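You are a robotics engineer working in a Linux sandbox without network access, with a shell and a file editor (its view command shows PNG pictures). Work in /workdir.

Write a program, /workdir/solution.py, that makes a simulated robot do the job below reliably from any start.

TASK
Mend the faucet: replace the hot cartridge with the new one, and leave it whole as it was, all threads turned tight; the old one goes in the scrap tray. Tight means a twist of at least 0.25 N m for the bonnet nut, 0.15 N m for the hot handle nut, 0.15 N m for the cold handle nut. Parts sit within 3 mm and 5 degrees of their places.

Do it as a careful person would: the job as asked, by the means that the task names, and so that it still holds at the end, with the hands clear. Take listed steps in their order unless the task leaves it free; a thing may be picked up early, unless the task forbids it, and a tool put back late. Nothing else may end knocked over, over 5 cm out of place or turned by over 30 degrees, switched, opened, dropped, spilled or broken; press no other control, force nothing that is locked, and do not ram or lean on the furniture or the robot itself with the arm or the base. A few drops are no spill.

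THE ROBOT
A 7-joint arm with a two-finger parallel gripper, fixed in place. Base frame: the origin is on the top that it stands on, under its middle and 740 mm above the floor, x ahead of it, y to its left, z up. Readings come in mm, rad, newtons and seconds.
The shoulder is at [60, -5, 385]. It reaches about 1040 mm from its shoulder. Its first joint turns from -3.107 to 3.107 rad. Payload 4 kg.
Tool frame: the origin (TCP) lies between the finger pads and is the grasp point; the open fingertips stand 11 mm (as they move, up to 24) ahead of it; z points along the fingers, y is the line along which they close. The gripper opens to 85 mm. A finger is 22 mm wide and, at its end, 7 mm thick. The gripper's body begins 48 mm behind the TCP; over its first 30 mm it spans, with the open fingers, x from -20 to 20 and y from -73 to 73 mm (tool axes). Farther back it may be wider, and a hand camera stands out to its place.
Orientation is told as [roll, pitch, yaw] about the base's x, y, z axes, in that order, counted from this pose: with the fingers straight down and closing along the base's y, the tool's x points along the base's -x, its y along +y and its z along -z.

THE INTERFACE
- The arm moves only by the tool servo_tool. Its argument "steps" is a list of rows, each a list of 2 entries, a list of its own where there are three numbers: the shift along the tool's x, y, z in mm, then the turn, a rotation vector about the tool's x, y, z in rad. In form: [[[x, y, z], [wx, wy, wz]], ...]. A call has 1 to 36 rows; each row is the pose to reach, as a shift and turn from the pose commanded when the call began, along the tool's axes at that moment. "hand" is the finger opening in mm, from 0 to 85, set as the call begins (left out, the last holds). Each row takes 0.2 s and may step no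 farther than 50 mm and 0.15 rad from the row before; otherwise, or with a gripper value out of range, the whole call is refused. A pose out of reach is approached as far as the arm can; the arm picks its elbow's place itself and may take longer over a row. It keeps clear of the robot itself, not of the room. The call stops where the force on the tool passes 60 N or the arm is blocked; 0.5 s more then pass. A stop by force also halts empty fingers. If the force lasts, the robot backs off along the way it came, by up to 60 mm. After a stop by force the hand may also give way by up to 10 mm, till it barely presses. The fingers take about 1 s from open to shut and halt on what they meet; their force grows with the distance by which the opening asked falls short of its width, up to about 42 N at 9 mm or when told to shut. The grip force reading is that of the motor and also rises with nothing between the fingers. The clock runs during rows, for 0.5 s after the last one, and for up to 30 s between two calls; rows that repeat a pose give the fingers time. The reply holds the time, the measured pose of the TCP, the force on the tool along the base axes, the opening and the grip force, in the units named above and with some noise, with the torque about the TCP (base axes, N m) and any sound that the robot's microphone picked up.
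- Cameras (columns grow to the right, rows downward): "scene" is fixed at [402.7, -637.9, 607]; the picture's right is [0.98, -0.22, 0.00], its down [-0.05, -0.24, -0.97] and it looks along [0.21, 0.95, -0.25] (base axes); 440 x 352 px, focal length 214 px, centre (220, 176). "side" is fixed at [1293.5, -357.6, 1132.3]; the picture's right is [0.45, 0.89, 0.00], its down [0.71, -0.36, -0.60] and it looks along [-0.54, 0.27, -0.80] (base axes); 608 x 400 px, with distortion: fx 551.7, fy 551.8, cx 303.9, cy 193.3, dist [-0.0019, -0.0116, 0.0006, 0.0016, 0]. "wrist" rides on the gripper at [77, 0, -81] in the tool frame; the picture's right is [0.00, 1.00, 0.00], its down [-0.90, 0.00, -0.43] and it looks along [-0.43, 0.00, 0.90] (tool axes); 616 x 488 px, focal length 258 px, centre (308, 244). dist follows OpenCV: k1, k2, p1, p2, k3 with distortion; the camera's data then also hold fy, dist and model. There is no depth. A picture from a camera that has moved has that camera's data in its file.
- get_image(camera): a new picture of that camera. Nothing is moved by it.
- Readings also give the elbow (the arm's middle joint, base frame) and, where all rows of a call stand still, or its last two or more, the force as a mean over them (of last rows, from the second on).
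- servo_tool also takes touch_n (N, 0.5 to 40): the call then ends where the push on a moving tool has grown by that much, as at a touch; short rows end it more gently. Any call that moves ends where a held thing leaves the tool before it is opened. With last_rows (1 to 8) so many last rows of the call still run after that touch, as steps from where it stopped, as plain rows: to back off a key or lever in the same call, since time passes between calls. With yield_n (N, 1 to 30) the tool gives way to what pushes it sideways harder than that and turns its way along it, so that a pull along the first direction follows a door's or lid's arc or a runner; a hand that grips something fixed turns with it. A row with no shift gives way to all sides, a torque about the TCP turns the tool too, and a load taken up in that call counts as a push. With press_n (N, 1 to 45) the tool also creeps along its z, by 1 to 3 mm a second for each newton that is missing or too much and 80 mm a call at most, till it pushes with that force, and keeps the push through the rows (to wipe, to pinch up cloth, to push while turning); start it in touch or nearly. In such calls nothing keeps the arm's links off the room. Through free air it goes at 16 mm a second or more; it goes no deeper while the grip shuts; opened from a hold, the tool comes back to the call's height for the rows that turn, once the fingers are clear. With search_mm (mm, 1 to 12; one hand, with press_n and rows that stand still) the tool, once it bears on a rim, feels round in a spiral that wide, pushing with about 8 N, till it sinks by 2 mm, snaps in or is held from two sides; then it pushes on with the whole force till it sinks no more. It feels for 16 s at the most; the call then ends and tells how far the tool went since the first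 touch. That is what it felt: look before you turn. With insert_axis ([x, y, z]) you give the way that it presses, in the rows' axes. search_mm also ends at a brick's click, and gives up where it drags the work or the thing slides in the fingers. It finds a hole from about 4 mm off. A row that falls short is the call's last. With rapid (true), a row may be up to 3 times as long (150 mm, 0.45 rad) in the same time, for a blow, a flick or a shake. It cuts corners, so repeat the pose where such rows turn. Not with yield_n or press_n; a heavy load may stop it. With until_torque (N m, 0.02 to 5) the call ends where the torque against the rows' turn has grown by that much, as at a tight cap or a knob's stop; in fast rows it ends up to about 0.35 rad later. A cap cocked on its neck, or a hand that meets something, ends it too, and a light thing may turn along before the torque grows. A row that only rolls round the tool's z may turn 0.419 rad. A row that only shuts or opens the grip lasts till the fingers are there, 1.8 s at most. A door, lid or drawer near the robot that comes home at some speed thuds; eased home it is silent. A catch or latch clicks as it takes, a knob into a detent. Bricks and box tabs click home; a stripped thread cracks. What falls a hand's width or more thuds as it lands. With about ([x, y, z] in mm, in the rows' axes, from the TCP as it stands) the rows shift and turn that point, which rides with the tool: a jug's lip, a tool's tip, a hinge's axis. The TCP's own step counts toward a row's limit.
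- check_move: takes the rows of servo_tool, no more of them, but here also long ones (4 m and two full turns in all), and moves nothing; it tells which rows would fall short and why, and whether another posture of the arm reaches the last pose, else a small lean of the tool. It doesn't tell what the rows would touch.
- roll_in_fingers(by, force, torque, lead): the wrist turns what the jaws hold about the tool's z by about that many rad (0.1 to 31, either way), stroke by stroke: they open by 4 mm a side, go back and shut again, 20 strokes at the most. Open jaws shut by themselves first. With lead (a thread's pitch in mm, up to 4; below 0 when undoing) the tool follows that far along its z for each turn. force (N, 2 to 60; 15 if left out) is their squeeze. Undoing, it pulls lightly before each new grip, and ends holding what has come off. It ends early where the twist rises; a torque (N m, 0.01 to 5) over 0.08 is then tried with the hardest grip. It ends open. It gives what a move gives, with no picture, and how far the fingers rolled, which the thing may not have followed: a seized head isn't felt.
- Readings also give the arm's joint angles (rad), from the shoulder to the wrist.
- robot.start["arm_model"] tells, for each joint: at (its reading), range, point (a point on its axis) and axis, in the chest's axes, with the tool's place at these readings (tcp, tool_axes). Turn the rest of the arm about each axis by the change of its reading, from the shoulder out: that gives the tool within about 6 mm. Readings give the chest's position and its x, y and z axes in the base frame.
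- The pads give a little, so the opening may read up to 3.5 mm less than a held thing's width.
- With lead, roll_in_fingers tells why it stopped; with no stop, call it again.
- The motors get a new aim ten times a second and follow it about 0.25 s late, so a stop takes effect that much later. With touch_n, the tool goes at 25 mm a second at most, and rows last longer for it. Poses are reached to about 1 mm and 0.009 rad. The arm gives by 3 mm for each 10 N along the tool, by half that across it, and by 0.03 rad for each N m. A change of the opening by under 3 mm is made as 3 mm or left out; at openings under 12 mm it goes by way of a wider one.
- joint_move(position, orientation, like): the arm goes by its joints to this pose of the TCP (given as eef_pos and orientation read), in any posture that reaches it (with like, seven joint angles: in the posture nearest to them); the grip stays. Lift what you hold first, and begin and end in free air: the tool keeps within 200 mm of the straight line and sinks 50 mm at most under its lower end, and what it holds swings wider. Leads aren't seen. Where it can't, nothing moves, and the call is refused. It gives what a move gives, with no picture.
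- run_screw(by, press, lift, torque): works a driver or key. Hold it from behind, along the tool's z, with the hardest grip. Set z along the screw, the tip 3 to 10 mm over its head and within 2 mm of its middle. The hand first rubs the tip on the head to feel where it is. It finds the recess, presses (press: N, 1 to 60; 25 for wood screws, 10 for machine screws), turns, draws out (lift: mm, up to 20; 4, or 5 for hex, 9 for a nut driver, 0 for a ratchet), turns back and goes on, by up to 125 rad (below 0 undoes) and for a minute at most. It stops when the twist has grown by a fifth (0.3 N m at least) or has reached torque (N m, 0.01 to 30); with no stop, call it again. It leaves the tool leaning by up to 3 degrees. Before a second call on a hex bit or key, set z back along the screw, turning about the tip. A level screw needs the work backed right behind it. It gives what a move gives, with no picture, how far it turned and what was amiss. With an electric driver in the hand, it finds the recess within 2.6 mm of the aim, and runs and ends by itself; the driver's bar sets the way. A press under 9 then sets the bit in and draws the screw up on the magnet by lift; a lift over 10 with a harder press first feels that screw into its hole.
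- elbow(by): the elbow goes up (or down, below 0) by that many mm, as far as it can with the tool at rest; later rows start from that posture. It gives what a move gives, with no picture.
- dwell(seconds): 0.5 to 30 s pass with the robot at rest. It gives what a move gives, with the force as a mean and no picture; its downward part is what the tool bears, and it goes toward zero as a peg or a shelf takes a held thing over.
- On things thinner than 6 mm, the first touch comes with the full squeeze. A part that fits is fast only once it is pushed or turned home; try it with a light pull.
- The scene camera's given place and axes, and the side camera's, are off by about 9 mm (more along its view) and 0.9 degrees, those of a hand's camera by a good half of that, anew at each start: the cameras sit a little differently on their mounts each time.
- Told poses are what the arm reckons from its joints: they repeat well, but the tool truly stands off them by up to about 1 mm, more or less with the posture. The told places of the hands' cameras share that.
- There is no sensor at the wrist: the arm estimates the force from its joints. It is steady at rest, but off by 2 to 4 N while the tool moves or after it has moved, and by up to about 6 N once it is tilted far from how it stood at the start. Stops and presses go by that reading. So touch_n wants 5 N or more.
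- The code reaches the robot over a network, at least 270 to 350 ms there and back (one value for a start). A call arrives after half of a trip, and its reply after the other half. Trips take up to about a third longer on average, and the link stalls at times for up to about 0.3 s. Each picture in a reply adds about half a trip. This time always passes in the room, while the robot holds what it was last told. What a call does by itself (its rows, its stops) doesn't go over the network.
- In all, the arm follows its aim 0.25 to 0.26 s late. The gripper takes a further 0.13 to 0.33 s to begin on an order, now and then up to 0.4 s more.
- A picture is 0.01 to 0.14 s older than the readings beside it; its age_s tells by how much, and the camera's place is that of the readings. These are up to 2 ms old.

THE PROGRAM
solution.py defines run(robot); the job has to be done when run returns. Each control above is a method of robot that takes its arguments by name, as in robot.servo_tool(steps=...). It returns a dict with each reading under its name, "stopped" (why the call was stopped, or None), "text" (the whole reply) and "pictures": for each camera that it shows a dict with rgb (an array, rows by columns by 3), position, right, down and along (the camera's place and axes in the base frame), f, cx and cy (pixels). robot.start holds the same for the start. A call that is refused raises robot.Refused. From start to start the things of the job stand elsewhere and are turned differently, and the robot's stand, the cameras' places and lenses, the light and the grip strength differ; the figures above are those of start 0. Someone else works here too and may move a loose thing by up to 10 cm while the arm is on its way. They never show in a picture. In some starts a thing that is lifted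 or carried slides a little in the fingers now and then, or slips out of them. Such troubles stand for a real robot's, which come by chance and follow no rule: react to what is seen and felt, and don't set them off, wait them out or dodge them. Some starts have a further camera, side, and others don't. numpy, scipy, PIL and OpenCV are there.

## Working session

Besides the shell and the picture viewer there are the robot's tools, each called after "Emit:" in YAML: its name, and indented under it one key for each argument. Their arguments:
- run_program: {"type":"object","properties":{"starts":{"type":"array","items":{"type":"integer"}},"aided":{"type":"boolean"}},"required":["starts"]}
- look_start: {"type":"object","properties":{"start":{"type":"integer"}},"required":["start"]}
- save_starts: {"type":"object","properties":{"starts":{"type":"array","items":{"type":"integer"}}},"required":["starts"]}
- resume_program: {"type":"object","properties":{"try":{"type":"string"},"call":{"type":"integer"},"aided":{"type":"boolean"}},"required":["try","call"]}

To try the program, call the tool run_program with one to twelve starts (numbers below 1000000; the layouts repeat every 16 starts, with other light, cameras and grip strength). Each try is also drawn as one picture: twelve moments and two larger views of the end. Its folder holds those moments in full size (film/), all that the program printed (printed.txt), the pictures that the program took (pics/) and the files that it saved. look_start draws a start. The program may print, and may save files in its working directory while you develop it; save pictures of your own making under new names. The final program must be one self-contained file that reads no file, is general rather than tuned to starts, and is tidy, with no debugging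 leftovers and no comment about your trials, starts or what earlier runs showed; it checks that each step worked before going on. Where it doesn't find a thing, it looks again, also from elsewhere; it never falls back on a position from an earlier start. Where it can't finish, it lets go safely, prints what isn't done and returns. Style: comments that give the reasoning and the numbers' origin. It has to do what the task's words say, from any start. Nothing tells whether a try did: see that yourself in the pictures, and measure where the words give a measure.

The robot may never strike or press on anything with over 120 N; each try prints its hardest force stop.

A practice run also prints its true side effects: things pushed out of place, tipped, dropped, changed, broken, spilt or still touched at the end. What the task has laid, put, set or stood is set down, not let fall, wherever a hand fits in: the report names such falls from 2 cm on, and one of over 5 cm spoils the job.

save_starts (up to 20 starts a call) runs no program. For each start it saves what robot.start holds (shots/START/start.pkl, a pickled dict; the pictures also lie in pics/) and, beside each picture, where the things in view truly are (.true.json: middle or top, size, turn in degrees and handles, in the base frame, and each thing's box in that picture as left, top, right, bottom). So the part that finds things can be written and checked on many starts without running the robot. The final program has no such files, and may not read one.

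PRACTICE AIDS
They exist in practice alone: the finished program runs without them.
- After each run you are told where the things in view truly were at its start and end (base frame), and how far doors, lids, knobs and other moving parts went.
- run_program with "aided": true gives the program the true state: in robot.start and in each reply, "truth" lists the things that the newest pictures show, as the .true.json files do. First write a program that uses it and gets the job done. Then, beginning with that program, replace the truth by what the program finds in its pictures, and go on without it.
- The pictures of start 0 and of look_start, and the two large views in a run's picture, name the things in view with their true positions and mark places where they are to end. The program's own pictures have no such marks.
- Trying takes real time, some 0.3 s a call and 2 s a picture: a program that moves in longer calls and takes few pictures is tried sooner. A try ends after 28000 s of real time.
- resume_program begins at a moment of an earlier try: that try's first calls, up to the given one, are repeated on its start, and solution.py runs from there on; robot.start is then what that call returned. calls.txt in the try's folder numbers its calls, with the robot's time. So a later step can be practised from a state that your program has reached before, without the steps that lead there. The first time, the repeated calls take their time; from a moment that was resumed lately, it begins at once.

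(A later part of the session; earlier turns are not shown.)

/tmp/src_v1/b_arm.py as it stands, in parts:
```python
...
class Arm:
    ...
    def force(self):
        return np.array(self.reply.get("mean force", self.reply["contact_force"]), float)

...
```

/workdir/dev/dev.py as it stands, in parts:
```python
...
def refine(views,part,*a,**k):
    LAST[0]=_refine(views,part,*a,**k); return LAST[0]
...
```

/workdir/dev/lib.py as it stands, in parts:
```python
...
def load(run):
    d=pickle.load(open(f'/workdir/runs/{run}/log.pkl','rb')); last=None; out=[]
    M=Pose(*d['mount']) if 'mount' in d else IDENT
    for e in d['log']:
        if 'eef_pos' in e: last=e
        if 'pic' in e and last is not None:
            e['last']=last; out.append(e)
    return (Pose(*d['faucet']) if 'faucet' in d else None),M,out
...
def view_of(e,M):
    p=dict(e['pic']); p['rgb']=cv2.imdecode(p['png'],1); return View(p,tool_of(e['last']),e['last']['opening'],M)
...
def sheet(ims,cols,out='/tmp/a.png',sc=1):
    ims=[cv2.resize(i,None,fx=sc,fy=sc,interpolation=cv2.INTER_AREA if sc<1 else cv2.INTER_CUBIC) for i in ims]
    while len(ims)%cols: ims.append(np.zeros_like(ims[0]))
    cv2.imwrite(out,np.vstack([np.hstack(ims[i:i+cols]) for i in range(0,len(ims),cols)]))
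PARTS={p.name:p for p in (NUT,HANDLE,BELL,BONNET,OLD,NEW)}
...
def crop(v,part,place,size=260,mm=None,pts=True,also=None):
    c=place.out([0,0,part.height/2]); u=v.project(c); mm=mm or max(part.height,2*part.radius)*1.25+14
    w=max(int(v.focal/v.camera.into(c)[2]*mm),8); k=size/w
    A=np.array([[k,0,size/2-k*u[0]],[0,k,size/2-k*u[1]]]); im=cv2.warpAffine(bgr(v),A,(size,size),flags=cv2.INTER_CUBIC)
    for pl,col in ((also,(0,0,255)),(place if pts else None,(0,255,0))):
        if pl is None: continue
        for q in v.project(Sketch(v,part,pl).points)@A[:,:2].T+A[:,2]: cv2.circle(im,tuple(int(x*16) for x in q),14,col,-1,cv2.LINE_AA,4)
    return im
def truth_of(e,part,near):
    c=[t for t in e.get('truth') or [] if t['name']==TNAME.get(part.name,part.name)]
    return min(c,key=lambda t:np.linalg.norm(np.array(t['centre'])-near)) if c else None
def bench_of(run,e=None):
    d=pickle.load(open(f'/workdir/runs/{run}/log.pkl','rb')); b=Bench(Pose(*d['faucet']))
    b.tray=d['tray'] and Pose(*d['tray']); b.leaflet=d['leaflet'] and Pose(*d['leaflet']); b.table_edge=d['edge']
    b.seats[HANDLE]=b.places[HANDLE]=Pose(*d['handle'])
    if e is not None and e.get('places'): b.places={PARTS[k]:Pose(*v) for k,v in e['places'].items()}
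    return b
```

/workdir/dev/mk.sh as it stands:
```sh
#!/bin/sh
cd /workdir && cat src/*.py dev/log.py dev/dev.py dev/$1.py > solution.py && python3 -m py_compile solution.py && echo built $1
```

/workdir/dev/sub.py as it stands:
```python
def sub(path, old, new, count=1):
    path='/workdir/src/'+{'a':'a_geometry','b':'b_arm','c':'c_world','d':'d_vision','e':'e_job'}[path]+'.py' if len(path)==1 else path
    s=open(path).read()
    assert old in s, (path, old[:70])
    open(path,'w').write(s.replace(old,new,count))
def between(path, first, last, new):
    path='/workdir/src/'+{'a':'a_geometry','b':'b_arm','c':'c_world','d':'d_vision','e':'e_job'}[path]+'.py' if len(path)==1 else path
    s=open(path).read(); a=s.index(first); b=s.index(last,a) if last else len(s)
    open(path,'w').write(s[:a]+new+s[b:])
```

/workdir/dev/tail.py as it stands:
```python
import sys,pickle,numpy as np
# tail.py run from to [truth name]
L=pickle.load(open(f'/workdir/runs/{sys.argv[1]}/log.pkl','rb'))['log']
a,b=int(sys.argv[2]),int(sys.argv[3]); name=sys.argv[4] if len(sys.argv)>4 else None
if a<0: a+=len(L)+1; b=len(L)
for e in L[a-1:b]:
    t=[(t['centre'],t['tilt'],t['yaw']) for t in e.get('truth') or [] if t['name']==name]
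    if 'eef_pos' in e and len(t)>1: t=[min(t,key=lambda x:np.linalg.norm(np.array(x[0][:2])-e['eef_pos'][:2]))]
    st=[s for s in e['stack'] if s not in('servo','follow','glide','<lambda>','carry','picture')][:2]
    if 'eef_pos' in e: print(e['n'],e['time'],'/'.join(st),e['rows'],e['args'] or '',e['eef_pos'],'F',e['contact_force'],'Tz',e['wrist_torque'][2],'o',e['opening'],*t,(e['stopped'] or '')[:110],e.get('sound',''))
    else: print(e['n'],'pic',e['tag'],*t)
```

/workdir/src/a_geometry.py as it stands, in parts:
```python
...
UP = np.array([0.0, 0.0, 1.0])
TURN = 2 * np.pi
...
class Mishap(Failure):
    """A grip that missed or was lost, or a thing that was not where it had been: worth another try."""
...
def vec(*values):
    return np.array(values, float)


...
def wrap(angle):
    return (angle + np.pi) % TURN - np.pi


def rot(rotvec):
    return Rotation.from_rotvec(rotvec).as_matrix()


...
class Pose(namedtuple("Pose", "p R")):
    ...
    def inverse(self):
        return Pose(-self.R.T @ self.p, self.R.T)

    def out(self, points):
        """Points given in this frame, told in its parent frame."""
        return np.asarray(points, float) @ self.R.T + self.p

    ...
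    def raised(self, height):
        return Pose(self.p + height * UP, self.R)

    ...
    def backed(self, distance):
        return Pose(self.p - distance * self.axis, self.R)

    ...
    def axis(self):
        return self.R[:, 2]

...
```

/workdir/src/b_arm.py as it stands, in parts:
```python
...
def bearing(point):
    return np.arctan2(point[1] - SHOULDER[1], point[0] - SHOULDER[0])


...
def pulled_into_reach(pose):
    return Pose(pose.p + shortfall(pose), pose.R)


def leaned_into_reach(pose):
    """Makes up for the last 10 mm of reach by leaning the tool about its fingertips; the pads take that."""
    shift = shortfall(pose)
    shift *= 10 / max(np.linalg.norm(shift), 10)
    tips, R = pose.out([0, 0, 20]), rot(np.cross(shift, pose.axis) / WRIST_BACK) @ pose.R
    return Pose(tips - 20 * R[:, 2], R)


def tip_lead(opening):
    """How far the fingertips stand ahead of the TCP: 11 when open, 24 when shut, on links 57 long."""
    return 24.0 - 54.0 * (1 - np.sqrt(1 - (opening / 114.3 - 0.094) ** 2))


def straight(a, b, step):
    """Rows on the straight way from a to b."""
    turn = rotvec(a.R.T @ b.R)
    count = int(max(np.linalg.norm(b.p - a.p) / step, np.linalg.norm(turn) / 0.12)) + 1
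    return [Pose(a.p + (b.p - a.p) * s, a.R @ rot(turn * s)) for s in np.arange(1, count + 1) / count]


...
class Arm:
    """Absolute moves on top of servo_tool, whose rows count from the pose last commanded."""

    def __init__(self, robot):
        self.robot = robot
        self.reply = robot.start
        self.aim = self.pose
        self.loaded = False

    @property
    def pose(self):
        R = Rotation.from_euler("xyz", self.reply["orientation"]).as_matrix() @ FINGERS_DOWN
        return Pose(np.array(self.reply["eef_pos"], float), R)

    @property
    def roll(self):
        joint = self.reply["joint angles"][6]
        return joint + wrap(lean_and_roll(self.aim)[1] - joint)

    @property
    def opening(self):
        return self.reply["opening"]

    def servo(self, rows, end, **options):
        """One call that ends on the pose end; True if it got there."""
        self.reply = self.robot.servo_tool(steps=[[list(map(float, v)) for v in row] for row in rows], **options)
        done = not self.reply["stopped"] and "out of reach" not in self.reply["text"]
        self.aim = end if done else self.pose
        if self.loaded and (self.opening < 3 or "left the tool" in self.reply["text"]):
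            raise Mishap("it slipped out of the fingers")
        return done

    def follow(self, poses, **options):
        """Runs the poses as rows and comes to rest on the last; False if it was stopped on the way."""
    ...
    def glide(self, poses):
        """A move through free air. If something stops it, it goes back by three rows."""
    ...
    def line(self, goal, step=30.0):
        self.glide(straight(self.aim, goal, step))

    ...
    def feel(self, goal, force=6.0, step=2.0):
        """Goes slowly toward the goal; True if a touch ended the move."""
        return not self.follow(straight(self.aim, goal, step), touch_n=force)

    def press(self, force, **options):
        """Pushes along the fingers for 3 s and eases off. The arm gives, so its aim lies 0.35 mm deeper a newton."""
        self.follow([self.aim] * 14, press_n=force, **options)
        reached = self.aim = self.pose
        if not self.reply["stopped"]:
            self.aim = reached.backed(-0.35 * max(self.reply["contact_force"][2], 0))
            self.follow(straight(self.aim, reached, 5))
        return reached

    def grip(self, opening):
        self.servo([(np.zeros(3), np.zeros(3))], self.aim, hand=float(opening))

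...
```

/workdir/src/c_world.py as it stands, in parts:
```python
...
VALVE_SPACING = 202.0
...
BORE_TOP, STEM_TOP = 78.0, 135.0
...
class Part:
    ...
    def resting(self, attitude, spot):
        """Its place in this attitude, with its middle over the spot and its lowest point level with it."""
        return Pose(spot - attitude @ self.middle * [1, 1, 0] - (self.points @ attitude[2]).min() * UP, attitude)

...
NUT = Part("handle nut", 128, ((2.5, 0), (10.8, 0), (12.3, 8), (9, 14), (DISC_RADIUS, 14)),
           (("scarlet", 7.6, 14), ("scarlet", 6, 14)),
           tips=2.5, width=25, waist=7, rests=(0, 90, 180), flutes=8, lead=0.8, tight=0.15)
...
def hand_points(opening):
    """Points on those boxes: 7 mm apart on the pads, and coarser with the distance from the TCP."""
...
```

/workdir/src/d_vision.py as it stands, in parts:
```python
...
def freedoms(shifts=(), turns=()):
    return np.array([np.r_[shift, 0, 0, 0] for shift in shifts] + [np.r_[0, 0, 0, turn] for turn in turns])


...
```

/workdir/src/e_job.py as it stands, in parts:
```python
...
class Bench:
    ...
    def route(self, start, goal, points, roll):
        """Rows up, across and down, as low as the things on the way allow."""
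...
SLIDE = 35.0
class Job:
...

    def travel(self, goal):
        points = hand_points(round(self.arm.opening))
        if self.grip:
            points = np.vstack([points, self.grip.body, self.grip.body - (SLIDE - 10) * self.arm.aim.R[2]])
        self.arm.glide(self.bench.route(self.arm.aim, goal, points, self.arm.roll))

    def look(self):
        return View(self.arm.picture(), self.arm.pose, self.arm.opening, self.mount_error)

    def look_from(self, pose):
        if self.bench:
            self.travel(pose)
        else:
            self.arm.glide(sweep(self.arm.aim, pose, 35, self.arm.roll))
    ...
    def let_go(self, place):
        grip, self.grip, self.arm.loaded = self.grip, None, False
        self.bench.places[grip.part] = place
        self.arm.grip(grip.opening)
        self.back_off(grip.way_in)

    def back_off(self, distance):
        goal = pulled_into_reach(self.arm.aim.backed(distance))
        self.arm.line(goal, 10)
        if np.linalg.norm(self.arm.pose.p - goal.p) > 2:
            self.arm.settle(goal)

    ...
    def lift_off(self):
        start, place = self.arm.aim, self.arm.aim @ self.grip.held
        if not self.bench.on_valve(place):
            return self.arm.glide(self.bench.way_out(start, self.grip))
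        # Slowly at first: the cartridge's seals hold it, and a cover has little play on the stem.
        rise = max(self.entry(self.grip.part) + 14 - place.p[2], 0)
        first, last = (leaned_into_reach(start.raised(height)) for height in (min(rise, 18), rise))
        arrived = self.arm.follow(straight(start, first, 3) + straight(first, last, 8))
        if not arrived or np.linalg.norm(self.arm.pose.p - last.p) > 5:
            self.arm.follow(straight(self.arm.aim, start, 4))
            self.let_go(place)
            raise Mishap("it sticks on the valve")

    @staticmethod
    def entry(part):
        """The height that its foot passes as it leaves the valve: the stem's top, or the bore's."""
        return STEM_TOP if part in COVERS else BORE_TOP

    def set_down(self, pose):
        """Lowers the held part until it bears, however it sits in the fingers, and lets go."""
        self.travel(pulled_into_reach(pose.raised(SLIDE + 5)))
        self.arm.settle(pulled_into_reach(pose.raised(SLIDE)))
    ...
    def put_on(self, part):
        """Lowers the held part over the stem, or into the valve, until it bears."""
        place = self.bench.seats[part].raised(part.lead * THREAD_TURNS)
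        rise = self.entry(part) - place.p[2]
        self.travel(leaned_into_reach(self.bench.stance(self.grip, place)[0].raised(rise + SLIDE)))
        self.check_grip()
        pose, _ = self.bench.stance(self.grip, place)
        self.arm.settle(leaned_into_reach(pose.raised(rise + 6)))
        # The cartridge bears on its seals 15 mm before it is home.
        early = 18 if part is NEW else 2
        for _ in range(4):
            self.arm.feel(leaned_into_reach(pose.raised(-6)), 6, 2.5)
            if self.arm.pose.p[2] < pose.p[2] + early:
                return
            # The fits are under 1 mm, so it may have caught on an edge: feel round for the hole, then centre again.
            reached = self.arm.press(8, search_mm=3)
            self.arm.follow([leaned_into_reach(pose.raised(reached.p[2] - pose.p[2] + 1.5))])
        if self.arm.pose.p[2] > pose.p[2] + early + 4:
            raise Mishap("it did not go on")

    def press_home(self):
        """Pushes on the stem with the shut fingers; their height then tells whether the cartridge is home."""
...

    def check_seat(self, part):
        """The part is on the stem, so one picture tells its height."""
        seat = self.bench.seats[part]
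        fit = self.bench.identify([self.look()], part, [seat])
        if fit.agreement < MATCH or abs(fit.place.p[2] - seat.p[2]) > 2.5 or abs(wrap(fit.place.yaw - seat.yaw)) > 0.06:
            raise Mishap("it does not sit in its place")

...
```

```bash
cd /workdir && cat > /tmp/p.py <<'E'
exec(open('/workdir/dev/sub.py').read())
sub('b','''    def servo(self, rows, end''','''    @property
    def contorted(self):
        """A lean past the forearm's line can leave the wrist folded the other way, its roll half a turn off."""
        return abs(wrap(self.reply["joint angles"][4])) > 2

    def servo(self, rows, end''')
between('b','    def press(self, force','    def grip(self','''    def shove(self, height, force):
        """Works the tool straight up or down by the height; False if that takes more than the force.

        Under load the arm gives sideways too, which would cock a part in its bore. So each short step is
        aimed anew from the reading, and at the end the load is let off.
        """
        start, way, done = self.aim, np.sign(height), False
        for _ in range(16):
            gone = self.pose.p[2] - start.p[2]
            done = (height - gone) * way < 1
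            if done or -way * self.reply["contact_force"][2] > force:
                break
            self.follow([self.aim @ self.pose.inverse() @ leaned_into_reach(start.raised(gone + 4 * way))])
        self.follow(straight(self.aim, self.pose, 5))
        return done

    def find_hole(self):
        """Feels round for 3 mm under a light push."""
        self.follow([self.aim] * 14, press_n=8, search_mm=3)
        self.aim = self.pose

    def unfold(self, toward):
        """Goes high up, then by the joints into the plain posture: elbow up, fingers down, facing the point."""
        self.follow([pulled_into_reach(pose) for pose in straight(self.aim, self.aim.raised(420 - self.aim.p[2]), 25)])
        angle = float(bearing(toward))
        position = [60 + 450 * np.cos(angle), 450 * np.sin(angle), 420]
        with suppress(self.robot.Refused):
            self.reply = self.robot.joint_move(position=list(map(float, position)), orientation=[0, 0, wrap(angle + np.pi)],
                                               like=[angle, 0.3, 0, 1.5, 0, 1.3, 0])
        self.aim = self.pose

''')
between('e','    def travel(self','    def look(self','''    def travel(self, goal):
        points = hand_points(round(self.arm.opening))
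        if self.grip:
            points = np.vstack([points, self.grip.body, self.grip.body - (SLIDE - 10) * self.arm.aim.R[2]])
        for _ in range(2):
            if self.arm.contorted:
                self.arm.unfold(self.bench.faucet.out([VALVE_SPACING / 2, 0, 0]))
            self.arm.glide(self.bench.route(self.arm.aim, goal, points, self.arm.roll))
            # Only with the fingers down does the work need the whole of the wrist's roll.
            if not self.arm.contorted or goal.axis[2] > -0.95:
                break

''')
between('e','        # Slowly at first: the cartridge','    @staticmethod','''        # Carefully at first: the cartridge's seals hold it for 15 mm, and a cover has little play on the stem.
        rise = max(self.entry(self.grip.part) + 14 - place.p[2], 0)
        if not self.arm.shove(min(rise, 18), 45):
            self.let_go(place)
            raise Mishap("it sticks on the valve")
        self.arm.line(leaned_into_reach(start.raised(rise)), 8)

''')
sub('e','''            reached = self.arm.press(8, search_mm=3)
            self.arm.follow([leaned_into_reach(pose.raised(reached.p[2] - pose.p[2] + 1.5))])
''','''            self.arm.find_hole()
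            self.arm.follow([leaned_into_reach(pose.raised(self.arm.pose.p[2] - pose.p[2] + 1.5))])
''')
E
grep -n "press" src/*.py
```

```text
src/a_geometry.py:9:from contextlib import suppress
src/b_arm.py:201:    def press(self, force, **options):
src/b_arm.py:203:        self.follow([self.aim] * 14, press_n=force, **options)
src/e_job.py:579:            reached = self.arm.press(8, search_mm=3)
src/e_job.py:584:    def press_home(self):
src/e_job.py:588:        top = self.arm.press(40).out([0, 0, tip_lead(0)])[2]
src/e_job.py:646:                self.arm.press(25)
src/e_job.py:649:            self.press_home()
src/e_job.py:698:        with suppress(Failure):
```

```bash
cd /workdir && python3 - <<'E'
import pickle,glob
for f in sorted(glob.glob('runs/*/log.pkl')):
    L=pickle.load(open(f,'rb'))['log']
    for i,e in enumerate(L):
        if 'search_mm' in e['args']:
            print(f,e['n'],L[i-1].get('eef_pos'),e['eef_pos'],e['contact_force'],e['stopped'],'|',[l for l in e['text'].split('\n') if 'search' in l or 'felt' in l or 'command' in l], L[i+1].get('eef_pos'), L[i+1].get('contact_force'))
E
```

```text
runs/020_start3/log.pkl 205 [400.4, 40.1, 124.7] [397.6, 41.2, 109.8] [0.3, -0.7, 0.7] stopped in row 15: it sank and bears again, or is held from two sides; the commanded pose is now the measured one | ['stopped in row 15: it sank and bears again, or is held from two sides; the commanded pose is now the measured one'] [397.7, 41.5, 109.6] [0.7, -0.9, 2.1]
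runs/025_start11/log.pkl 240 [324.7, 310.1, 124.1] [325.2, 310.4, 105.6] [-0.1, 0.0, 0.7] stopped in row 15: it sank and bears again, or is held from two sides; the commanded pose is now the measured one | ['stopped in row 15: it sank and bears again, or is held from two sides; the commanded pose is now the measured one'] [325.0, 310.7, 107.6] [0.1, 0.1, -1.0]
```

```bash
cd /workdir && cat >> /tmp/p.py <<'E'
between('e','    def press_home(self','    def check_seat(','''    def check_stem(self):
        """Touches the stem with the shut fingers; their height then tells whether the cartridge is home."""
        self.arm.grip(0)
        self.arm.feel(leaned_into_reach(self.arm.aim.backed(-35)))
        top = self.arm.pose.out([0, 0, tip_lead(0)])[2]
        self.back_off(20)
        if abs(top - STEM_TOP) > 2.5:
            raise Mishap(f"its stem ends {top - STEM_TOP:.1f} mm from where it should")

''')
sub('e','self.arm.press(25)','self.arm.shove(-30, 35)')
sub('e','self.press_home()','self.check_stem()')
E
python3 /tmp/p.py; sh dev/mk.sh t5
```

```text
built t5
```

Emit:
run_program:
  starts: [4,20,13]
  aided: true

```text
start 4: the program ran to its end; ended at 1875 s after 758 calls; force stops 0; side effects: none; picture: runs/028_start4/film.png
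truly, at the start (base frame, mm): new cartridge middle [624.0, -139.0, 40.0], turned 163.0 degrees; trim bell middle [679.0, -312.0, 83.0], turned 135.0 degrees; cross handle middle [679.0, -312.0, 121.0], turned 135.0 degrees; trim bell middle [537.0, -169.0, 83.0], turned 135.0 degrees; cross handle middle [537.0, -169.0, 121.0], turned 135.0 degrees; hot handle nut middle [679.0, -312.0, 135.0], turned 135.0 degrees; cold handle nut middle [537.0, -169.0, 135.0], turned 135.0 degrees; scrap tray inside top [324.0, -51.0, 4.0], turned 173.0 degrees; scrap tray middle [324.0, -51.0, 14.0], turned 173.0 degrees
truly, at the end (base frame, mm): new cartridge middle [680.0, -312.0, 95.0], turned -2.0 degrees; trim bell middle [679.0, -312.0, 83.0], turned 131.0 degrees; cross handle middle [680.0, -312.0, 121.0], turned 134.0 degrees; trim bell middle [537.0, -169.0, 83.0], turned 135.0 degrees; cross handle middle [537.0, -169.0, 121.0], turned 135.0 degrees; hot handle nut middle [497.0, -317.0, 13.0], turned -135.0 degrees; cold handle nut middle [537.0, -169.0, 135.0], turned 135.0 degrees; hot cartridge middle [326.0, -51.0, 44.0], turned 100.0 degrees; scrap tray inside top [324.0, -51.0, 4.0], turned 173.0 degrees
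ngers closed to 0 mm, not to 25
  405 examine handle nut off [-0.0, -2.0, -0.0] t 180 vs 180 0.33 80
  408 track handle nut off [5.0, 6.0, -0.0] t 180 vs 180 0.32 shown 1.00
  411 track handle nut off [5.0, 6.0, -0.0] t 180 vs 180 0.32 shown 1.00
handle nut: the fingers closed to 0 mm, not to 25
  429 examine handle nut off [-0.0, -1.0, -0.0] t 180 vs 180 0.33 81
  432 track handle nut off [5.0, 6.0, -0.0] t 180 vs 180 0.35 shown 1.00
  435 track handle nut off [5.0, 7.0, -0.0] t 180 vs 180 0.32 shown 1.00
handle nut: the fingers closed to 0 mm, not to 25
  453 examine handle nut off [-0.0, -1.0, -0.0] t 180 vs 180 0.35 88
  456 track handle nut off [4.0, 7.0, -0.0] t 180 vs 180 0.34 shown 1.00
  459 track handle nut off [6.0, 7.0, -0.0] t 180 vs 180 0.32 shown 1.00
handle nut: the fingers closed to 0 mm, not to 25
  477 examine handle nut off [-1.0, -2.0, -0.0] t 180 vs 180 0.44 129
  480 track handle nut off [2.0, 7.0, -0.0] t 180 vs 180 0.28 shown 1.00
  483 track handle nut off [2.0, 7.0, -0.0] t 180 vs 180 0.30 shown 1.00
  488 park handle nut 180 -> 90
  507 EXAMINE NO handle nut off [-1.0, -4.0, 6.0] t 90 vs 180 0.23 37
  525 EXAMINE NO handle nut off [21.0, -140.0, 1.0] t 90 vs 90 0.18 3
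  543 EXAMINE NO handle nut off [105.0, -309.0, -3.0] t 90 vs 90 0.13 -27
  550 EXAMINE NO handle nut off [-170.0, 46.0, 1.0] t 90 vs 90 0.22 -8
  568 EXAMINE NO handle nut off [-211.0, -36.0, -47.0] t 90 vs 0 0.19 28
  580 EXAMINE NO handle nut off [-194.0, 34.0, -47.0] t 90 vs 180 0.15 1
  586 EXAMINE NO handle nut off [-150.0, 18.0, -47.0] t 90 vs 180 0.15 1
  599 EXAMINE NO handle nut off [-243.0, -47.0, 6.0] t 90 vs 180 0.07 -40
  624 examine handle nut off [232.0, -324.0, -8.0] t 90 vs 115 0.26 43
  639 EXAMINE NO handle nut off [-24.0, -186.0, -47.0] t 90 vs 180 0.15 -1
  658 EXAMINE NO handle nut off [1.0, -1.0, 6.0] t 90 vs 180 0.27 53
  676 EXAMINE NO handle nut off [-237.0, -52.0, 6.0] t 90 vs 180 0.06 -39
  689 EXAMINE NO handle nut off [107.0, -312.0, -3.0] t 90 vs 90 0.20 -21
  696 EXAMINE NO handle nut off [-173.0, 43.0, 1.0] t 90 vs 90 0.39 21
  714 EXAMINE NO handle nut off [-208.0, -36.0, -47.0] t 90 vs 180 0.23 28
  726 EXAMINE NO handle nut off [22.0, -138.0, 1.0] t 90 vs 90 0.16 8
  738 EXAMINE NO handle nut off [-195.0, 33.0, -47.0] t 90 vs 180 0.14 -3
  756 EXAMINE NO handle nut off [-150.0, 18.0, -47.0] t 90 vs 180 0.17 5
Stopped: the handle nut was not found. Not done: fitting the handle nut, checking the cold handle nut.
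calls 758 cpu 158

start 20: the program ran to its end; ended at 1138 s after 446 calls; force stops 0; side effects: none; picture: runs/028_start20/film.png
truly, at the start (base frame, mm): new cartridge middle [624.0, -139.0, 40.0], turned 163.0 degrees; trim bell middle [679.0, -312.0, 83.0], turned 135.0 degrees; cross handle middle [679.0, -312.0, 121.0], turned 135.0 degrees; trim bell middle [537.0, -169.0, 83.0], turned 135.0 degrees; cross handle middle [537.0, -169.0, 121.0], turned 135.0 degrees; hot handle nut middle [679.0, -312.0, 135.0], turned 135.0 degrees; cold handle nut middle [537.0, -169.0, 135.0], turned 135.0 degrees; scrap tray inside top [324.0, -51.0, 4.0], turned 173.0 degrees; scrap tray middle [324.0, -51.0, 14.0], turned 173.0 degrees
truly, at the end (base frame, mm): new cartridge middle [680.0, -312.0, 96.0], turned -17.0 degrees; trim bell middle [679.0, -311.0, 83.0], turned 135.0 degrees; cross handle middle [341.0, -261.0, 7.0], turned 88.0 degrees; trim bell middle [537.0, -169.0, 83.0], turned 135.0 degrees; cross handle middle [537.0, -169.0, 121.0], turned 135.0 degrees; hot handle nut middle [593.0, -391.0, 7.0], turned 11.0 degrees; cold handle nut middle [537.0, -169.0, 135.0], turned 135.0 degrees; hot cartridge middle [327.0, -57.0, 44.0], turned 99.0 degrees; scrap tray inside top [324.0, -51.0, 4.0], turned 173.0 degrees; leaflet middle [321.0, -545.0, 133.0], turned 130.0 degrees; scrap tray middle [324.0, -51.0, 14.0], turned 173.0 degrees
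cross handle: it slipped out of the fingers
  102 examine cross handle off [0.0, 1.0, 0.0] t 0 vs 0 0.48 284
  193 track old cartridge off [-2.0, 2.0, 1.0] t 0 vs 0 0.56 shown 1.00
  220 examine new cartridge off [-0.0, 1.0, 1.0] t 0 vs 0 0.50 335
bonnet nut: it slipped out of the fingers
  276 examine bonnet nut off [0.0, 0.0, 0.0] t 0 vs 0 0.66 453
cross handle: the fingers closed to 47 mm, not to 31
  373 examine cross handle off [0.0, 2.0, 0.0] t 0 vs 0 0.50 297
  376 track cross handle off [-0.0, 0.0, 0.0] t 0 vs 0 0.32 shown 0.97
cross handle: the fingers closed to 41 mm, not to 31
  394 examine cross handle off [0.0, 2.0, 0.0] t 0 vs 0 0.51 309
  397 track cross handle off [-0.0, 1.0, 0.0] t 0 vs 0 0.31 shown 0.97
cross handle: the arm was stopped in free air: stopped in row 8: the arm was blocked (upper arm on something outside); the commanded pose is now the measured one
cross handle: the arm was stopped in free air: stopped in row 10: the arm was blocked (upper arm on something outside); the commanded pose is now the measured one
cross handle: the arm was stopped in free air: stopped in row 6: the arm was blocked (upper arm on something outside); the commanded pose is now the measured one
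cross handle: the arm was stopped in free air: stopped in row 6: the arm was blocked (upper arm on something outside); the commanded pose is now the measured one
cross handle: the arm was stopped in free air: stopped in row 6: the arm was blocked (upper arm on something outside); the commanded pose is now the measured one
cross handle: the arm was stopped in free air: stopped in row 6: the arm was blocked (upper arm on something outside); the commanded pose is now the measured one
cross handle: the arm was stopped in free air: stopped in row 7: the arm was blocked (upper arm on something outside); the commanded pose is now the measured one
cross handle: it slipped out of the fingers
Stopped: ten attempts went wrong. Not done: fitting the cross handle, fitting the handle nut, checking the cold handle nut.
calls 446 cpu 90

start 13: the program ran to its end; ended at 946 s after 377 calls; force stops 0; side effects: none; picture: runs/028_start13/film.png
truly, at the start (base frame, mm): new cartridge middle [777.0, -176.0, 40.0], turned 97.0 degrees; trim bell middle [499.0, -60.0, 83.0], turned 0.0 degrees; cross handle middle [499.0, -60.0, 121.0], turned 0.0 degrees; trim bell middle [701.0, -60.0, 83.0], turned 0.0 degrees; cross handle middle [701.0, -60.0, 121.0], turned 0.0 degrees; hot handle nut middle [499.0, -60.0, 135.0], turned 0.0 degrees; cold handle nut middle [701.0, -60.0, 135.0], turned 0.0 degrees; scrap tray inside top [848.0, 26.0, 4.0], turned -69.0 degrees; leaflet middle [457.0, 281.0, 133.0], turned 6.0 degrees
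truly, at the end (base frame, mm): new cartridge middle [499.0, -60.0, 95.0], turned 142.0 degrees; trim bell middle [499.0, -60.0, 83.0], turned 30.0 degrees; cross handle middle [500.0, -60.0, 121.0], turned 1.0 degrees; trim bell middle [701.0, -60.0, 83.0], turned 0.0 degrees; cross handle middle [701.0, -60.0, 121.0], turned 0.0 degrees; hot handle nut middle [499.0, -60.0, 135.0], turned -36.0 degrees; cold handle nut middle [701.0, -60.0, 135.0], turned -2.0 degrees; hot cartridge middle [839.0, 21.0, 44.0], turned 14.0 degrees; scrap tray inside top [848.0, 26.0, 4.0], turned -69.0 degrees; scrap tray middle [848.0, 26.0, 14.0], turned -69.0 degrees
  203 examine new cartridge off [-1.0, -0.0, 1.0] t 0 vs 0 0.51 336
The faucet is mended.
calls 377 cpu 48
```

```bash
cd /workdir && head -30 runs/028_start4/printed.txt | cut -c1-150; python3 dev/tail.py 028_start4 365 418 'hot handle nut' | cut -c1-170
```

```text
  211 examine new cartridge off [-0.0, -2.0, 1.0] t 0 vs 0 0.54 368
handle nut: it slipped out of the fingers
  357 examine handle nut off [0.0, -1.0, -7.0] t 180 vs 171 0.33 81
  360 track handle nut off [7.0, 13.0, -7.0] t 180 vs 171 0.38 shown 1.00
  363 track handle nut off [10.0, 15.0, -7.0] t 180 vs 171 0.36 shown 1.00
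handle nut: the fingers closed to 0 mm, not to 25
  381 examine handle nut off [-1.0, -2.0, -0.0] t 180 vs 180 0.34 87
  384 track handle nut off [4.0, 7.0, -0.0] t 180 vs 180 0.32 shown 1.00
  387 track handle nut off [4.0, 7.0, -0.0] t 180 vs 180 0.32 shown 1.00
handle nut: the fingers closed to 0 mm, not to 25
  405 examine handle nut off [-0.0, -2.0, -0.0] t 180 vs 180 0.33 80
  408 track handle nut off [5.0, 6.0, -0.0] t 180 vs 180 0.32 shown 1.00
  411 track handle nut off [5.0, 6.0, -0.0] t 180 vs 180 0.32 shown 1.00
handle nut: the fingers closed to 0 mm, not to 25
  429 examine handle nut off [-0.0, -1.0, -0.0] t 180 vs 180 0.33 81
  432 track handle nut off [5.0, 6.0, -0.0] t 180 vs 180 0.35 shown 1.00
  435 track handle nut off [5.0, 7.0, -0.0] t 180 vs 180 0.32 shown 1.00
handle nut: the fingers closed to 0 mm, not to 25
  453 examine handle nut off [-0.0, -1.0, -0.0] t 180 vs 180 0.35 88
  456 track handle nut off [4.0, 7.0, -0.0] t 180 vs 180 0.34 shown 1.00
  459 track handle nut off [6.0, 7.0, -0.0] t 180 vs 180 0.32 shown 1.00
handle nut: the fingers closed to 0 mm, not to 25
  477 examine handle nut off [-1.0, -2.0, -0.0] t 180 vs 180 0.44 129
  480 track handle nut off [2.0, 7.0, -0.0] t 180 vs 180 0.28 shown 1.00
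  483 track handle nut off [2.0, 7.0, -0.0] t 180 vs 180 0.30 shown 1.00
  488 park handle nut 180 -> 90
  507 EXAMINE NO handle nut off [-1.0, -4.0, 6.0] t 90 vs 180 0.23 37
  525 EXAMINE NO handle nut off [21.0, -140.0, 1.0] t 90 vs 90 0.18 3
  543 EXAMINE NO handle nut off [105.0, -309.0, -3.0] t 90 vs 90 0.13 -27
  550 EXAMINE NO handle nut off [-170.0, 46.0, 1.0] t 90 vs 90 0.22 -8
365 896.2 feel/go_round 6 {'touch_n': 8} [553.0, -434.5, 31.9] F [-2.4, -1.8, 1.8] Tz -0.07 o 48.9 ([569.0, -409.0, 7.0], 180, 178.0)  
366 898.1 grip/close_on 1 {'hand': 0.0} [553.0, -434.6, 32.2] F [-2.3, -1.9, 1.5] Tz -0.07 o 0.0 ([569.0, -409.0, 7.0], 180, 178.0)  
367 901.0 wait/persist 0 {'seconds': 2} [553.0, -434.6, 32.2] F [-2.6, -1.8, 1.8] Tz -0.1 o 0.0 ([569.0, -409.0, 7.0], 180, 178.0)  
368 902.7 grip/free_hand 1 {'hand': 20.0} [553.0, -434.6, 32.2] F [-2.4, -1.9, 1.4] Tz -0.09 o 20.0 ([569.0, -409.0, 7.0], 180, 178.0)  
369 904.8 line/back_off 6  [540.9, -454.7, 70.9] F [-2.6, -1.8, -1.9] Tz -0.13 o 20.0 ([569.0, -409.0, 7.0], 180, 178.0)  
370 908.0 travel/look_from 11  [547.6, -443.1, 194.9] F [-0.3, -1.6, -0.7] Tz 0.08 o 20.0 ([569.0, -409.0, 7.0], 180, 178.0)  
371 pic  ([569.0, -409.0, 7.0], 180, 178.0)
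372 912.7 travel/look_from 16  [560.7, -441.6, 194.3] F [-1.4, 0.0, -0.6] Tz -0.08 o 20.0 ([569.0, -409.0, 7.0], 180, 178.0)  
373 pic  ([569.0, -409.0, 7.0], 180, 178.0)
374 917.4 travel/look_from 16  [561.1, -428.2, 194.5] F [-0.9, -1.4, 0.0] Tz -0.01 o 20.0 ([569.0, -409.0, 7.0], 180, 178.0)  
375 pic  ([569.0, -409.0, 7.0], 180, 178.0)
376 922.7 travel/look_from 10  [551.3, -423.8, 92.2] F [-1.5, 0.4, -0.5] Tz -0.04 o 20.0 ([569.0, -409.0, 7.0], 180, 178.0)  
377 pic  ([569.0, -409.0, 7.0], 180, 178.0)
378 927.4 travel/look_from 16  [550.9, -391.7, 91.9] F [-1.5, -0.6, -2.2] Tz -0.09 o 20.0 ([569.0, -409.0, 7.0], 180, 178.0)  
379 pic  ([569.0, -409.0, 7.0], 180, 178.0)
380 932.1 travel/look_from 16  [582.1, -385.9, 92.1] F [-2.7, -0.7, 0.6] Tz -0.19 o 20.0 ([569.0, -409.0, 7.0], 180, 178.0)  
381 pic  ([569.0, -409.0, 7.0], 180, 178.0)
382 935.4 grip/hover 1 {'hand': 49.0} [582.0, -385.9, 92.1] F [-2.5, -0.9, 0.6] Tz -0.18 o 48.9 ([569.0, -409.0, 7.0], 180, 178.0)  
383 938.1 travel/hover 9  [557.6, -427.9, 47.1] F [-2.1, -2.3, 0.9] Tz -0.23 o 48.9 ([569.0, -409.0, 7.0], 180, 178.0)  
384 pic  ([569.0, -409.0, 7.0], 180, 178.0)
385 940.1 grip/hover 1 {'hand': 49.0} [557.7, -427.8, 47.2] F [-2.1, -2.3, 0.8] Tz -0.21 o 48.9 ([569.0, -409.0, 7.0], 180, 178.0)  
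386 941.9 travel/hover 5  [552.8, -436.8, 48.0] F [-3.1, -1.5, 1.0] Tz -0.32 o 48.9 ([569.0, -409.0, 7.0], 180, 178.0)  
387 pic  ([569.0, -409.0, 7.0], 180, 178.0)
388 944.0 line/settle 2  [554.9, -435.2, 44.1] F [-3.3, -2.2, 0.7] Tz -0.41 o 48.9 ([569.0, -409.0, 7.0], 180, 178.0)  
389 946.1 feel/go_round 6 {'touch_n': 8} [559.5, -425.5, 27.8] F [-2.9, -2.1, 1.0] Tz -0.18 o 48.9 ([569.0, -409.0, 7.0], 180, 178.0)  
390 948.1 grip/close_on 1 {'hand': 0.0} [559.6, -425.9, 28.2] F [-2.0, -0.9, 1.2] Tz -0.22 o 0.0 ([577.0, -397.0, 7.0], 180, 179.0)  
391 951.0 wait/persist 0 {'seconds': 2} [559.7, -425.9, 28.5] F [-2.2, -1.1, 1.1] Tz -0.21 o 0.0 ([577.0, -397.0, 7.0], 180, 179.0)  
392 952.5 grip/free_hand 1 {'hand': 20.0} [559.7, -425.9, 28.4] F [-2.2, -1.0, 1.0] Tz -0.21 o 20.0 ([577.0, -397.0, 7.0], 180, 179.0)  
393 954.6 line/back_off 6  [548.2, -446.7, 66.4] F [-1.2, -0.5, 0.4] Tz -0.19 o 20.0 ([577.0, -397.0, 7.0], 180, 179.0)  
394 957.9 travel/look_from 12  [554.8, -434.2, 195.4] F [-2.5, -0.9, -1.1] Tz -0.1 o 20.0 ([577.0, -397.0, 7.0], 180, 179.0)  
395 pic  ([577.0, -397.0, 7.0], 180, 179.0)
396 962.6 travel/look_from 16  [567.3, -432.7, 194.3] F [-2.1, -1.8, 0.9] Tz 0.14 o 20.0 ([577.0, -397.0, 7.0], 180, 179.0)  
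397 pic  ([577.0, -397.0, 7.0], 180, 179.0)
398 967.4 travel/look_from 16  [566.9, -418.9, 194.7] F [-1.1, -1.8, -0.4] Tz -0.15 o 20.0 ([577.0, -397.0, 7.0], 180, 179.0)  
399 pic  ([577.0, -397.0, 7.0], 180, 179.0)
400 972.6 travel/look_from 10  [560.0, -411.9, 92.6] F [-0.2, -1.9, 0.0] Tz -0.03 o 20.0 ([577.0, -397.0, 7.0], 180, 179.0)  
401 pic  ([577.0, -397.0, 7.0], 180, 179.0)
402 977.3 travel/look_from 16  [558.4, -379.7, 92.1] F [-1.7, -1.9, 0.5] Tz 0.02 o 20.0 ([577.0, -397.0, 7.0], 180, 179.0)  
403 pic  ([577.0, -397.0, 7.0], 180, 179.0)
404 982.1 travel/look_from 16  [589.2, -373.1, 91.7] F [-0.2, -2.1, -0.8] Tz 0.08 o 20.0 ([577.0, -397.0, 7.0], 180, 179.0)  
405 pic  ([577.0, -397.0, 7.0], 180, 179.0)
406 985.4 grip/hover 1 {'hand': 49.0} [589.2, -373.1, 91.9] F [-0.4, -1.8, -0.9] Tz 0.07 o 48.9 ([577.0, -397.0, 7.0], 180, 179.0)  
407 988.1 travel/hover 9  [564.5, -416.1, 47.5] F [-3.0, 0.0, 1.1] Tz -0.16 o 48.9 ([577.0, -397.0, 7.0], 180, 179.0)  
408 pic  ([577.0, -397.0, 7.0], 180, 179.0)
409 990.0 grip/hover 1 {'hand': 49.0} [564.6, -416.1, 47.8] F [-3.0, -0.1, 1.1] Tz -0.14 o 48.9 ([577.0, -397.0, 7.0], 180, 179.0)  
410 991.9 travel/hover 5  [560.6, -423.9, 48.6] F [-2.4, -0.7, -0.3] Tz -0.13 o 48.9 ([577.0, -397.0, 7.0], 180, 179.0)  
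411 pic  ([577.0, -397.0, 7.0], 180, 179.0)
412 993.9 line/settle 2  [560.8, -421.9, 44.3] F [-1.7, -2.4, -0.2] Tz -0.05 o 48.9 ([577.0, -397.0, 7.0], 180, 179.0)  
413 996.0 feel/go_round 6 {'touch_n': 8} [565.9, -414.2, 28.2] F [-2.4, -0.2, 0.2] Tz -0.17 o 48.9 ([577.0, -397.0, 7.0], 180, 179.0)  
414 997.8 grip/close_on 1 {'hand': 0.0} [565.9, -414.5, 29.5] F [-2.4, -1.3, 3.2] Tz -0.17 o 0.0 ([581.0, -388.0, 7.0], 179, -176.0)  
415 1000.7 wait/persist 0 {'seconds': 2} [565.9, -414.3, 29.5] F [-2.6, -1.2, 3.4] Tz -0.19 o 0.0 ([581.0, -388.0, 7.0], 179, -176.0)  
416 1002.2 grip/free_hand 1 {'hand': 20.0} [565.5, -414.3, 28.4] F [-2.9, -0.8, -0.1] Tz -0.13 o 20.0 ([580.0, -385.0, 7.0], 180, 179.0)  
417 1004.2 line/back_off 6  [554.0, -434.0, 66.1] F [-2.6, -1.0, 0.8] Tz -0.15 o 20.0 ([580.0, -385.0, 7.0], 180, 179.0)  
418 1007.6 travel/look_from 12  [560.5, -422.9, 195.1] F [-0.9, -1.8, -1.4] Tz -0.13 o 20.0 ([580.0, -385.0, 7.0], 180, 179.0)  
```

```bash
cd /workdir && cat > /tmp/f.py <<'E'
exec(open('/workdir/dev/lib.py').read())
F,M,E=load('028_start4'); ims=[]
for n in (377,379,381,384,387,503,505,507):
    e=[e for e in E if e['n']==n][0]; v=view_of(e,M); t=truth_of(e,NUT,vec(560,-400,7)); c=np.array(t['centre'])
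    pl=NUT.resting(rot([0,np.pi,0]),c*[1,1,0]); print(n,t)
    ims.append(crop(v,NUT,pl,size=330,mm=60,pts=False))
sheet(ims,4)
E
rm -f /tmp/a.png; python3 /tmp/f.py
```

```text
377 {'name': 'hot handle nut', 'centre': [569.0, -409.0, 7.0], 'size': [25.0, 25.0, 14.0], 'yaw': 178.0, 'tilt': 180, 'foot_top_z': [0.0, 14.0]}
379 {'name': 'hot handle nut', 'centre': [569.0, -409.0, 7.0], 'size': [25.0, 25.0, 14.0], 'yaw': 178.0, 'tilt': 180, 'foot_top_z': [0.0, 14.0]}
381 {'name': 'hot handle nut', 'centre': [569.0, -409.0, 7.0], 'size': [25.0, 25.0, 14.0], 'yaw': 178.0, 'tilt': 180, 'foot_top_z': [0.0, 14.0]}
384 {'name': 'hot handle nut', 'centre': [569.0, -409.0, 7.0], 'size': [25.0, 25.0, 14.0], 'yaw': 178.0, 'tilt': 180, 'foot_top_z': [0.0, 14.0]}
387 {'name': 'hot handle nut', 'centre': [569.0, -409.0, 7.0], 'size': [25.0, 25.0, 14.0], 'yaw': 178.0, 'tilt': 180, 'foot_top_z': [0.0, 14.0]}
503 {'name': 'hot handle nut', 'centre': [497.0, -317.0, 13.0], 'size': [25.0, 25.0, 14.0], 'yaw': -135.0, 'tilt': 90, 'foot_top_z': [-2.0, 27.0]}
505 {'name': 'hot handle nut', 'centre': [497.0, -317.0, 13.0], 'size': [25.0, 25.0, 14.0], 'yaw': -135.0, 'tilt': 90, 'foot_top_z': [-2.0, 27.0]}
507 {'name': 'hot handle nut', 'centre': [497.0, -317.0, 13.0], 'size': [25.0, 25.0, 14.0], 'yaw': -135.0, 'tilt': 90, 'foot_top_z': [-2.0, 27.0]}
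```

View /tmp/a.png

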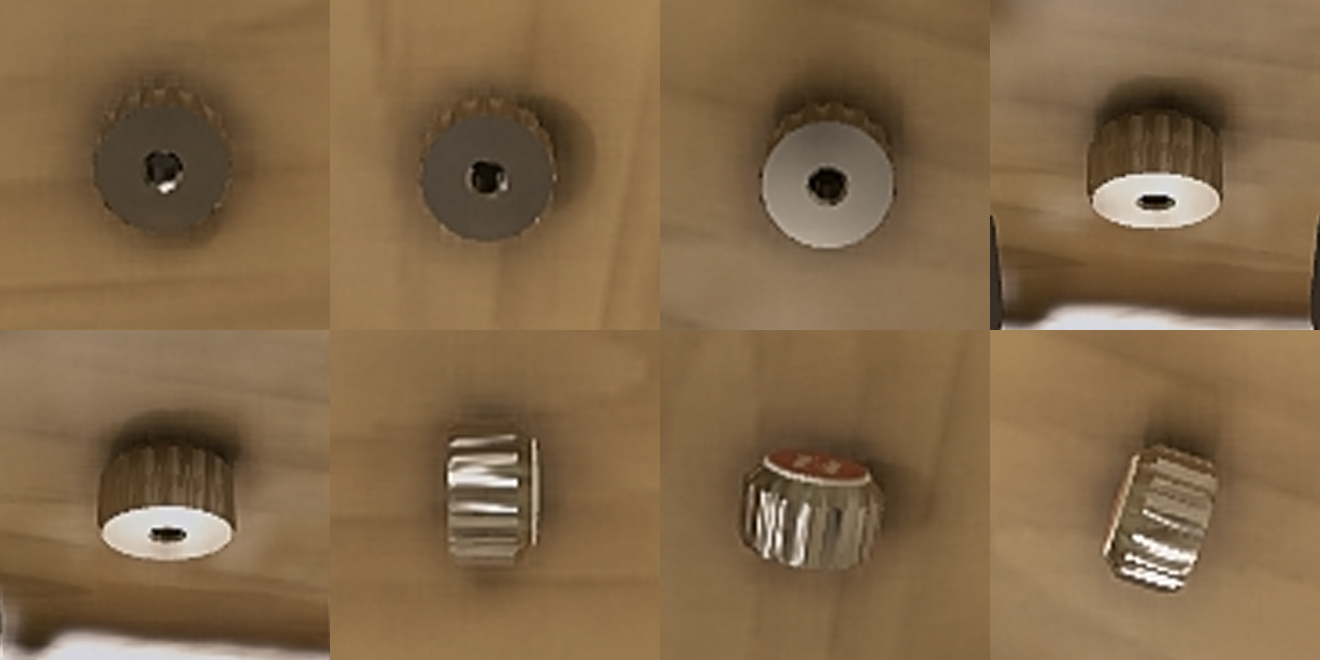

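```bash
cd /workdir && cat > /tmp/f.py <<'E'
exec(open('/workdir/dev/lib.py').read())
F,M,E=load('028_start4'); ims=[]
def get(ns): return [view_of([e for e in E if e['n']==n][0],M) for n in ns]
vs=get((377,379,381)); pl=NUT.resting(rot([0,np.pi,0]),vec(569,-408,0)); f=refine(vs,NUT,pl,freedoms(3*np.eye(3)[:2])); print(f)
vs+=get((384,))
ims=[crop(v,NUT,f.place,size=330,mm=40) for v in vs]
vs=get((503,505,507,654))
fits=[refine(vs[:3],NUT,NUT.resting(rot(y*UP)@rot([0,np.pi/2,0]),vec(497,-316,0)),freedoms(3*np.eye(3)[:2],[0.15*UP])) for y in np.arange(0,TURN,0.4)]
print([round(f.score) for f in fits]); f=max(fits,key=lambda f:f.score); print(f)
ims+=[crop(v,NUT,f.place,size=330,mm=40) for v in vs]
sheet(ims,4)
E
rm -f /tmp/a.png; python3 /tmp/f.py
```

```text
Fit(place=Pose(p=array([ 569.80625, -407.325  ,   14.     ]), R=array([[-1.0000000e+00,  0.0000000e+00,  1.2246468e-16],
       [ 0.0000000e+00,  1.0000000e+00,  0.0000000e+00],
       [-1.2246468e-16,  0.0000000e+00, -1.0000000e+00]])), score=np.float64(87.16508297234955), agreement=np.float64(0.3451683476882203), shown=np.float64(1.0))
[-22, -17, 26, 31, -6, 18, 34, 35, -26, -8, 13, -3, -23, 59, 58, 61]
Fit(place=Pose(p=array([ 492.44706222, -311.01071485,   12.3       ]), R=array([[ 1.78918397e-16,  5.92219307e-01,  8.05776826e-01],
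       [-1.31499102e-16,  8.05776826e-01, -5.92219307e-01],
       [-1.00000000e+00,  0.00000000e+00,  2.22044605e-16]])), score=np.float64(61.212678662841576), agreement=np.float64(0.29988434299855177), shown=np.float64(1.0))
```

View /tmp/a.png

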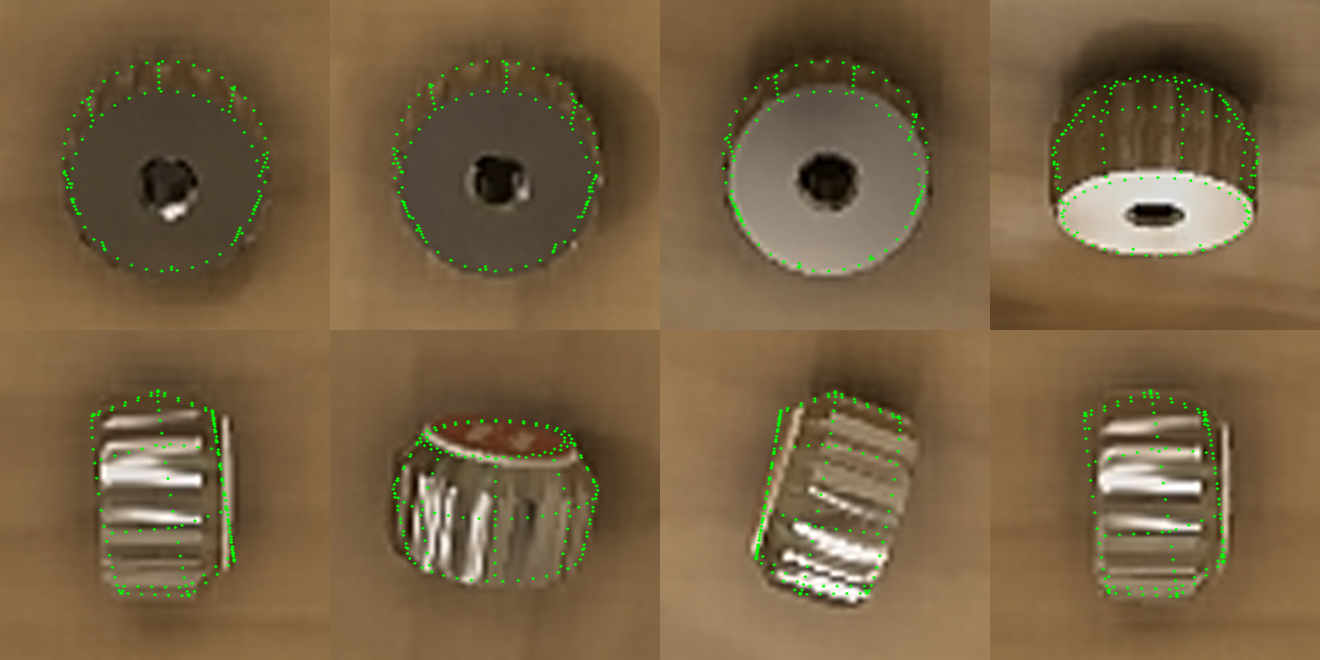

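```bash
cd /workdir && cat > dev/rounds.py <<'E'
exec(open('/workdir/dev/lib.py').read())
def rounds(runs,name=None,dist=175):
    for run in runs:
        try: F,M,E=load(run)
        except Exception: continue
        for i,e in enumerate(E):
            if 'round' in e and e['round'][2]==dist and (name is None or e['round'][0]==name):
                part=PARTS[e['round'][0]]; es=[x for x in E[max(i-2,0):i+1] if x['n']>e['n']-12]
                b=bench_of(run,e); b.places.pop(part,None)
                ts=[t for t in (truth_of(x,part,e['round'][1]) for x in es) if t]
                yield run,e['n'],part,b,[view_of(x,M) for x in es],np.array(e['round'][1]),(ts[-1] if ts else None)
def allruns(lo=21): return [os.path.basename(d) for d in sorted(glob.glob('/workdir/runs/*')) if int(os.path.basename(d)[:3])>=lo]
E
cat > /tmp/f.py <<'E'
exec(open('/workdir/dev/rounds.py').read())
for run,n,part,b,vs,pt,t in rounds(allruns(),'handle nut'):
    print(run,n,len(vs),np.round(pt),t and (np.round(np.linalg.norm(t['centre']-pt)),t['tilt']))
E
python3 /tmp/f.py
```

```text
021_start0 85 3 [456.  95.   7.] (np.float64(7.0), 90)
021_start6 82 3 [373. 213.   7.] (np.float64(0.0), 0)
021_start7 85 3 [ 319. -140.   60.] (np.float64(1.0), 0)
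028_start4 357 3 [ 570. -407.    7.] (np.float64(2.0), 180)
028_start4 381 3 [ 570. -407.    7.] (np.float64(2.0), 180)
028_start4 405 3 [ 578. -395.    7.] (np.float64(2.0), 180)
028_start4 429 3 [ 580. -383.    7.] (np.float64(2.0), 180)
028_start4 453 3 [ 588. -374.    7.] (np.float64(2.0), 180)
028_start4 477 3 [ 598. -358.    7.] (np.float64(2.0), 180)
028_start4 507 3 [ 497. -314.   12.] (np.float64(3.0), 90)
028_start4 525 3 [ 481. -175.    7.] (np.float64(143.0), 90)
028_start4 543 3 [394.  -6.  16.] (np.float64(327.0), 90)
028_start4 550 3 [ 669. -370.   12.] (np.float64(180.0), 90)
028_start4 568 3 [ 706. -276.   60.] (np.float64(218.0), 90)
028_start4 580 3 [ 677. -370.   60.] (np.float64(193.0), 90)
028_start4 586 3 [ 664. -321.   65.] (np.float64(175.0), 90)
028_start4 599 3 [ 748. -268.    7.] (np.float64(255.0), 90)
028_start4 624 3 [268.   6.   7.] (np.float64(397.0), 90)
028_start4 639 3 [ 529. -143.   65.] (np.float64(184.0), 90)
028_start4 658 3 [ 495. -304.   12.] (np.float64(13.0), 90)
028_start4 676 3 [ 750. -271.    7.] (np.float64(257.0), 90)
028_start4 689 3 [394.  -6.  16.] (np.float64(328.0), 90)
028_start4 696 3 [ 663. -366.   12.] (np.float64(173.0), 90)
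028_start4 714 3 [ 706. -276.   60.] (np.float64(218.0), 90)
028_start4 726 3 [ 481. -178.    7.] (np.float64(140.0), 90)
028_start4 738 3 [ 677. -367.   60.] (np.float64(193.0), 90)
028_start4 756 3 [ 663. -322.   65.] (np.float64(174.0), 90)
```

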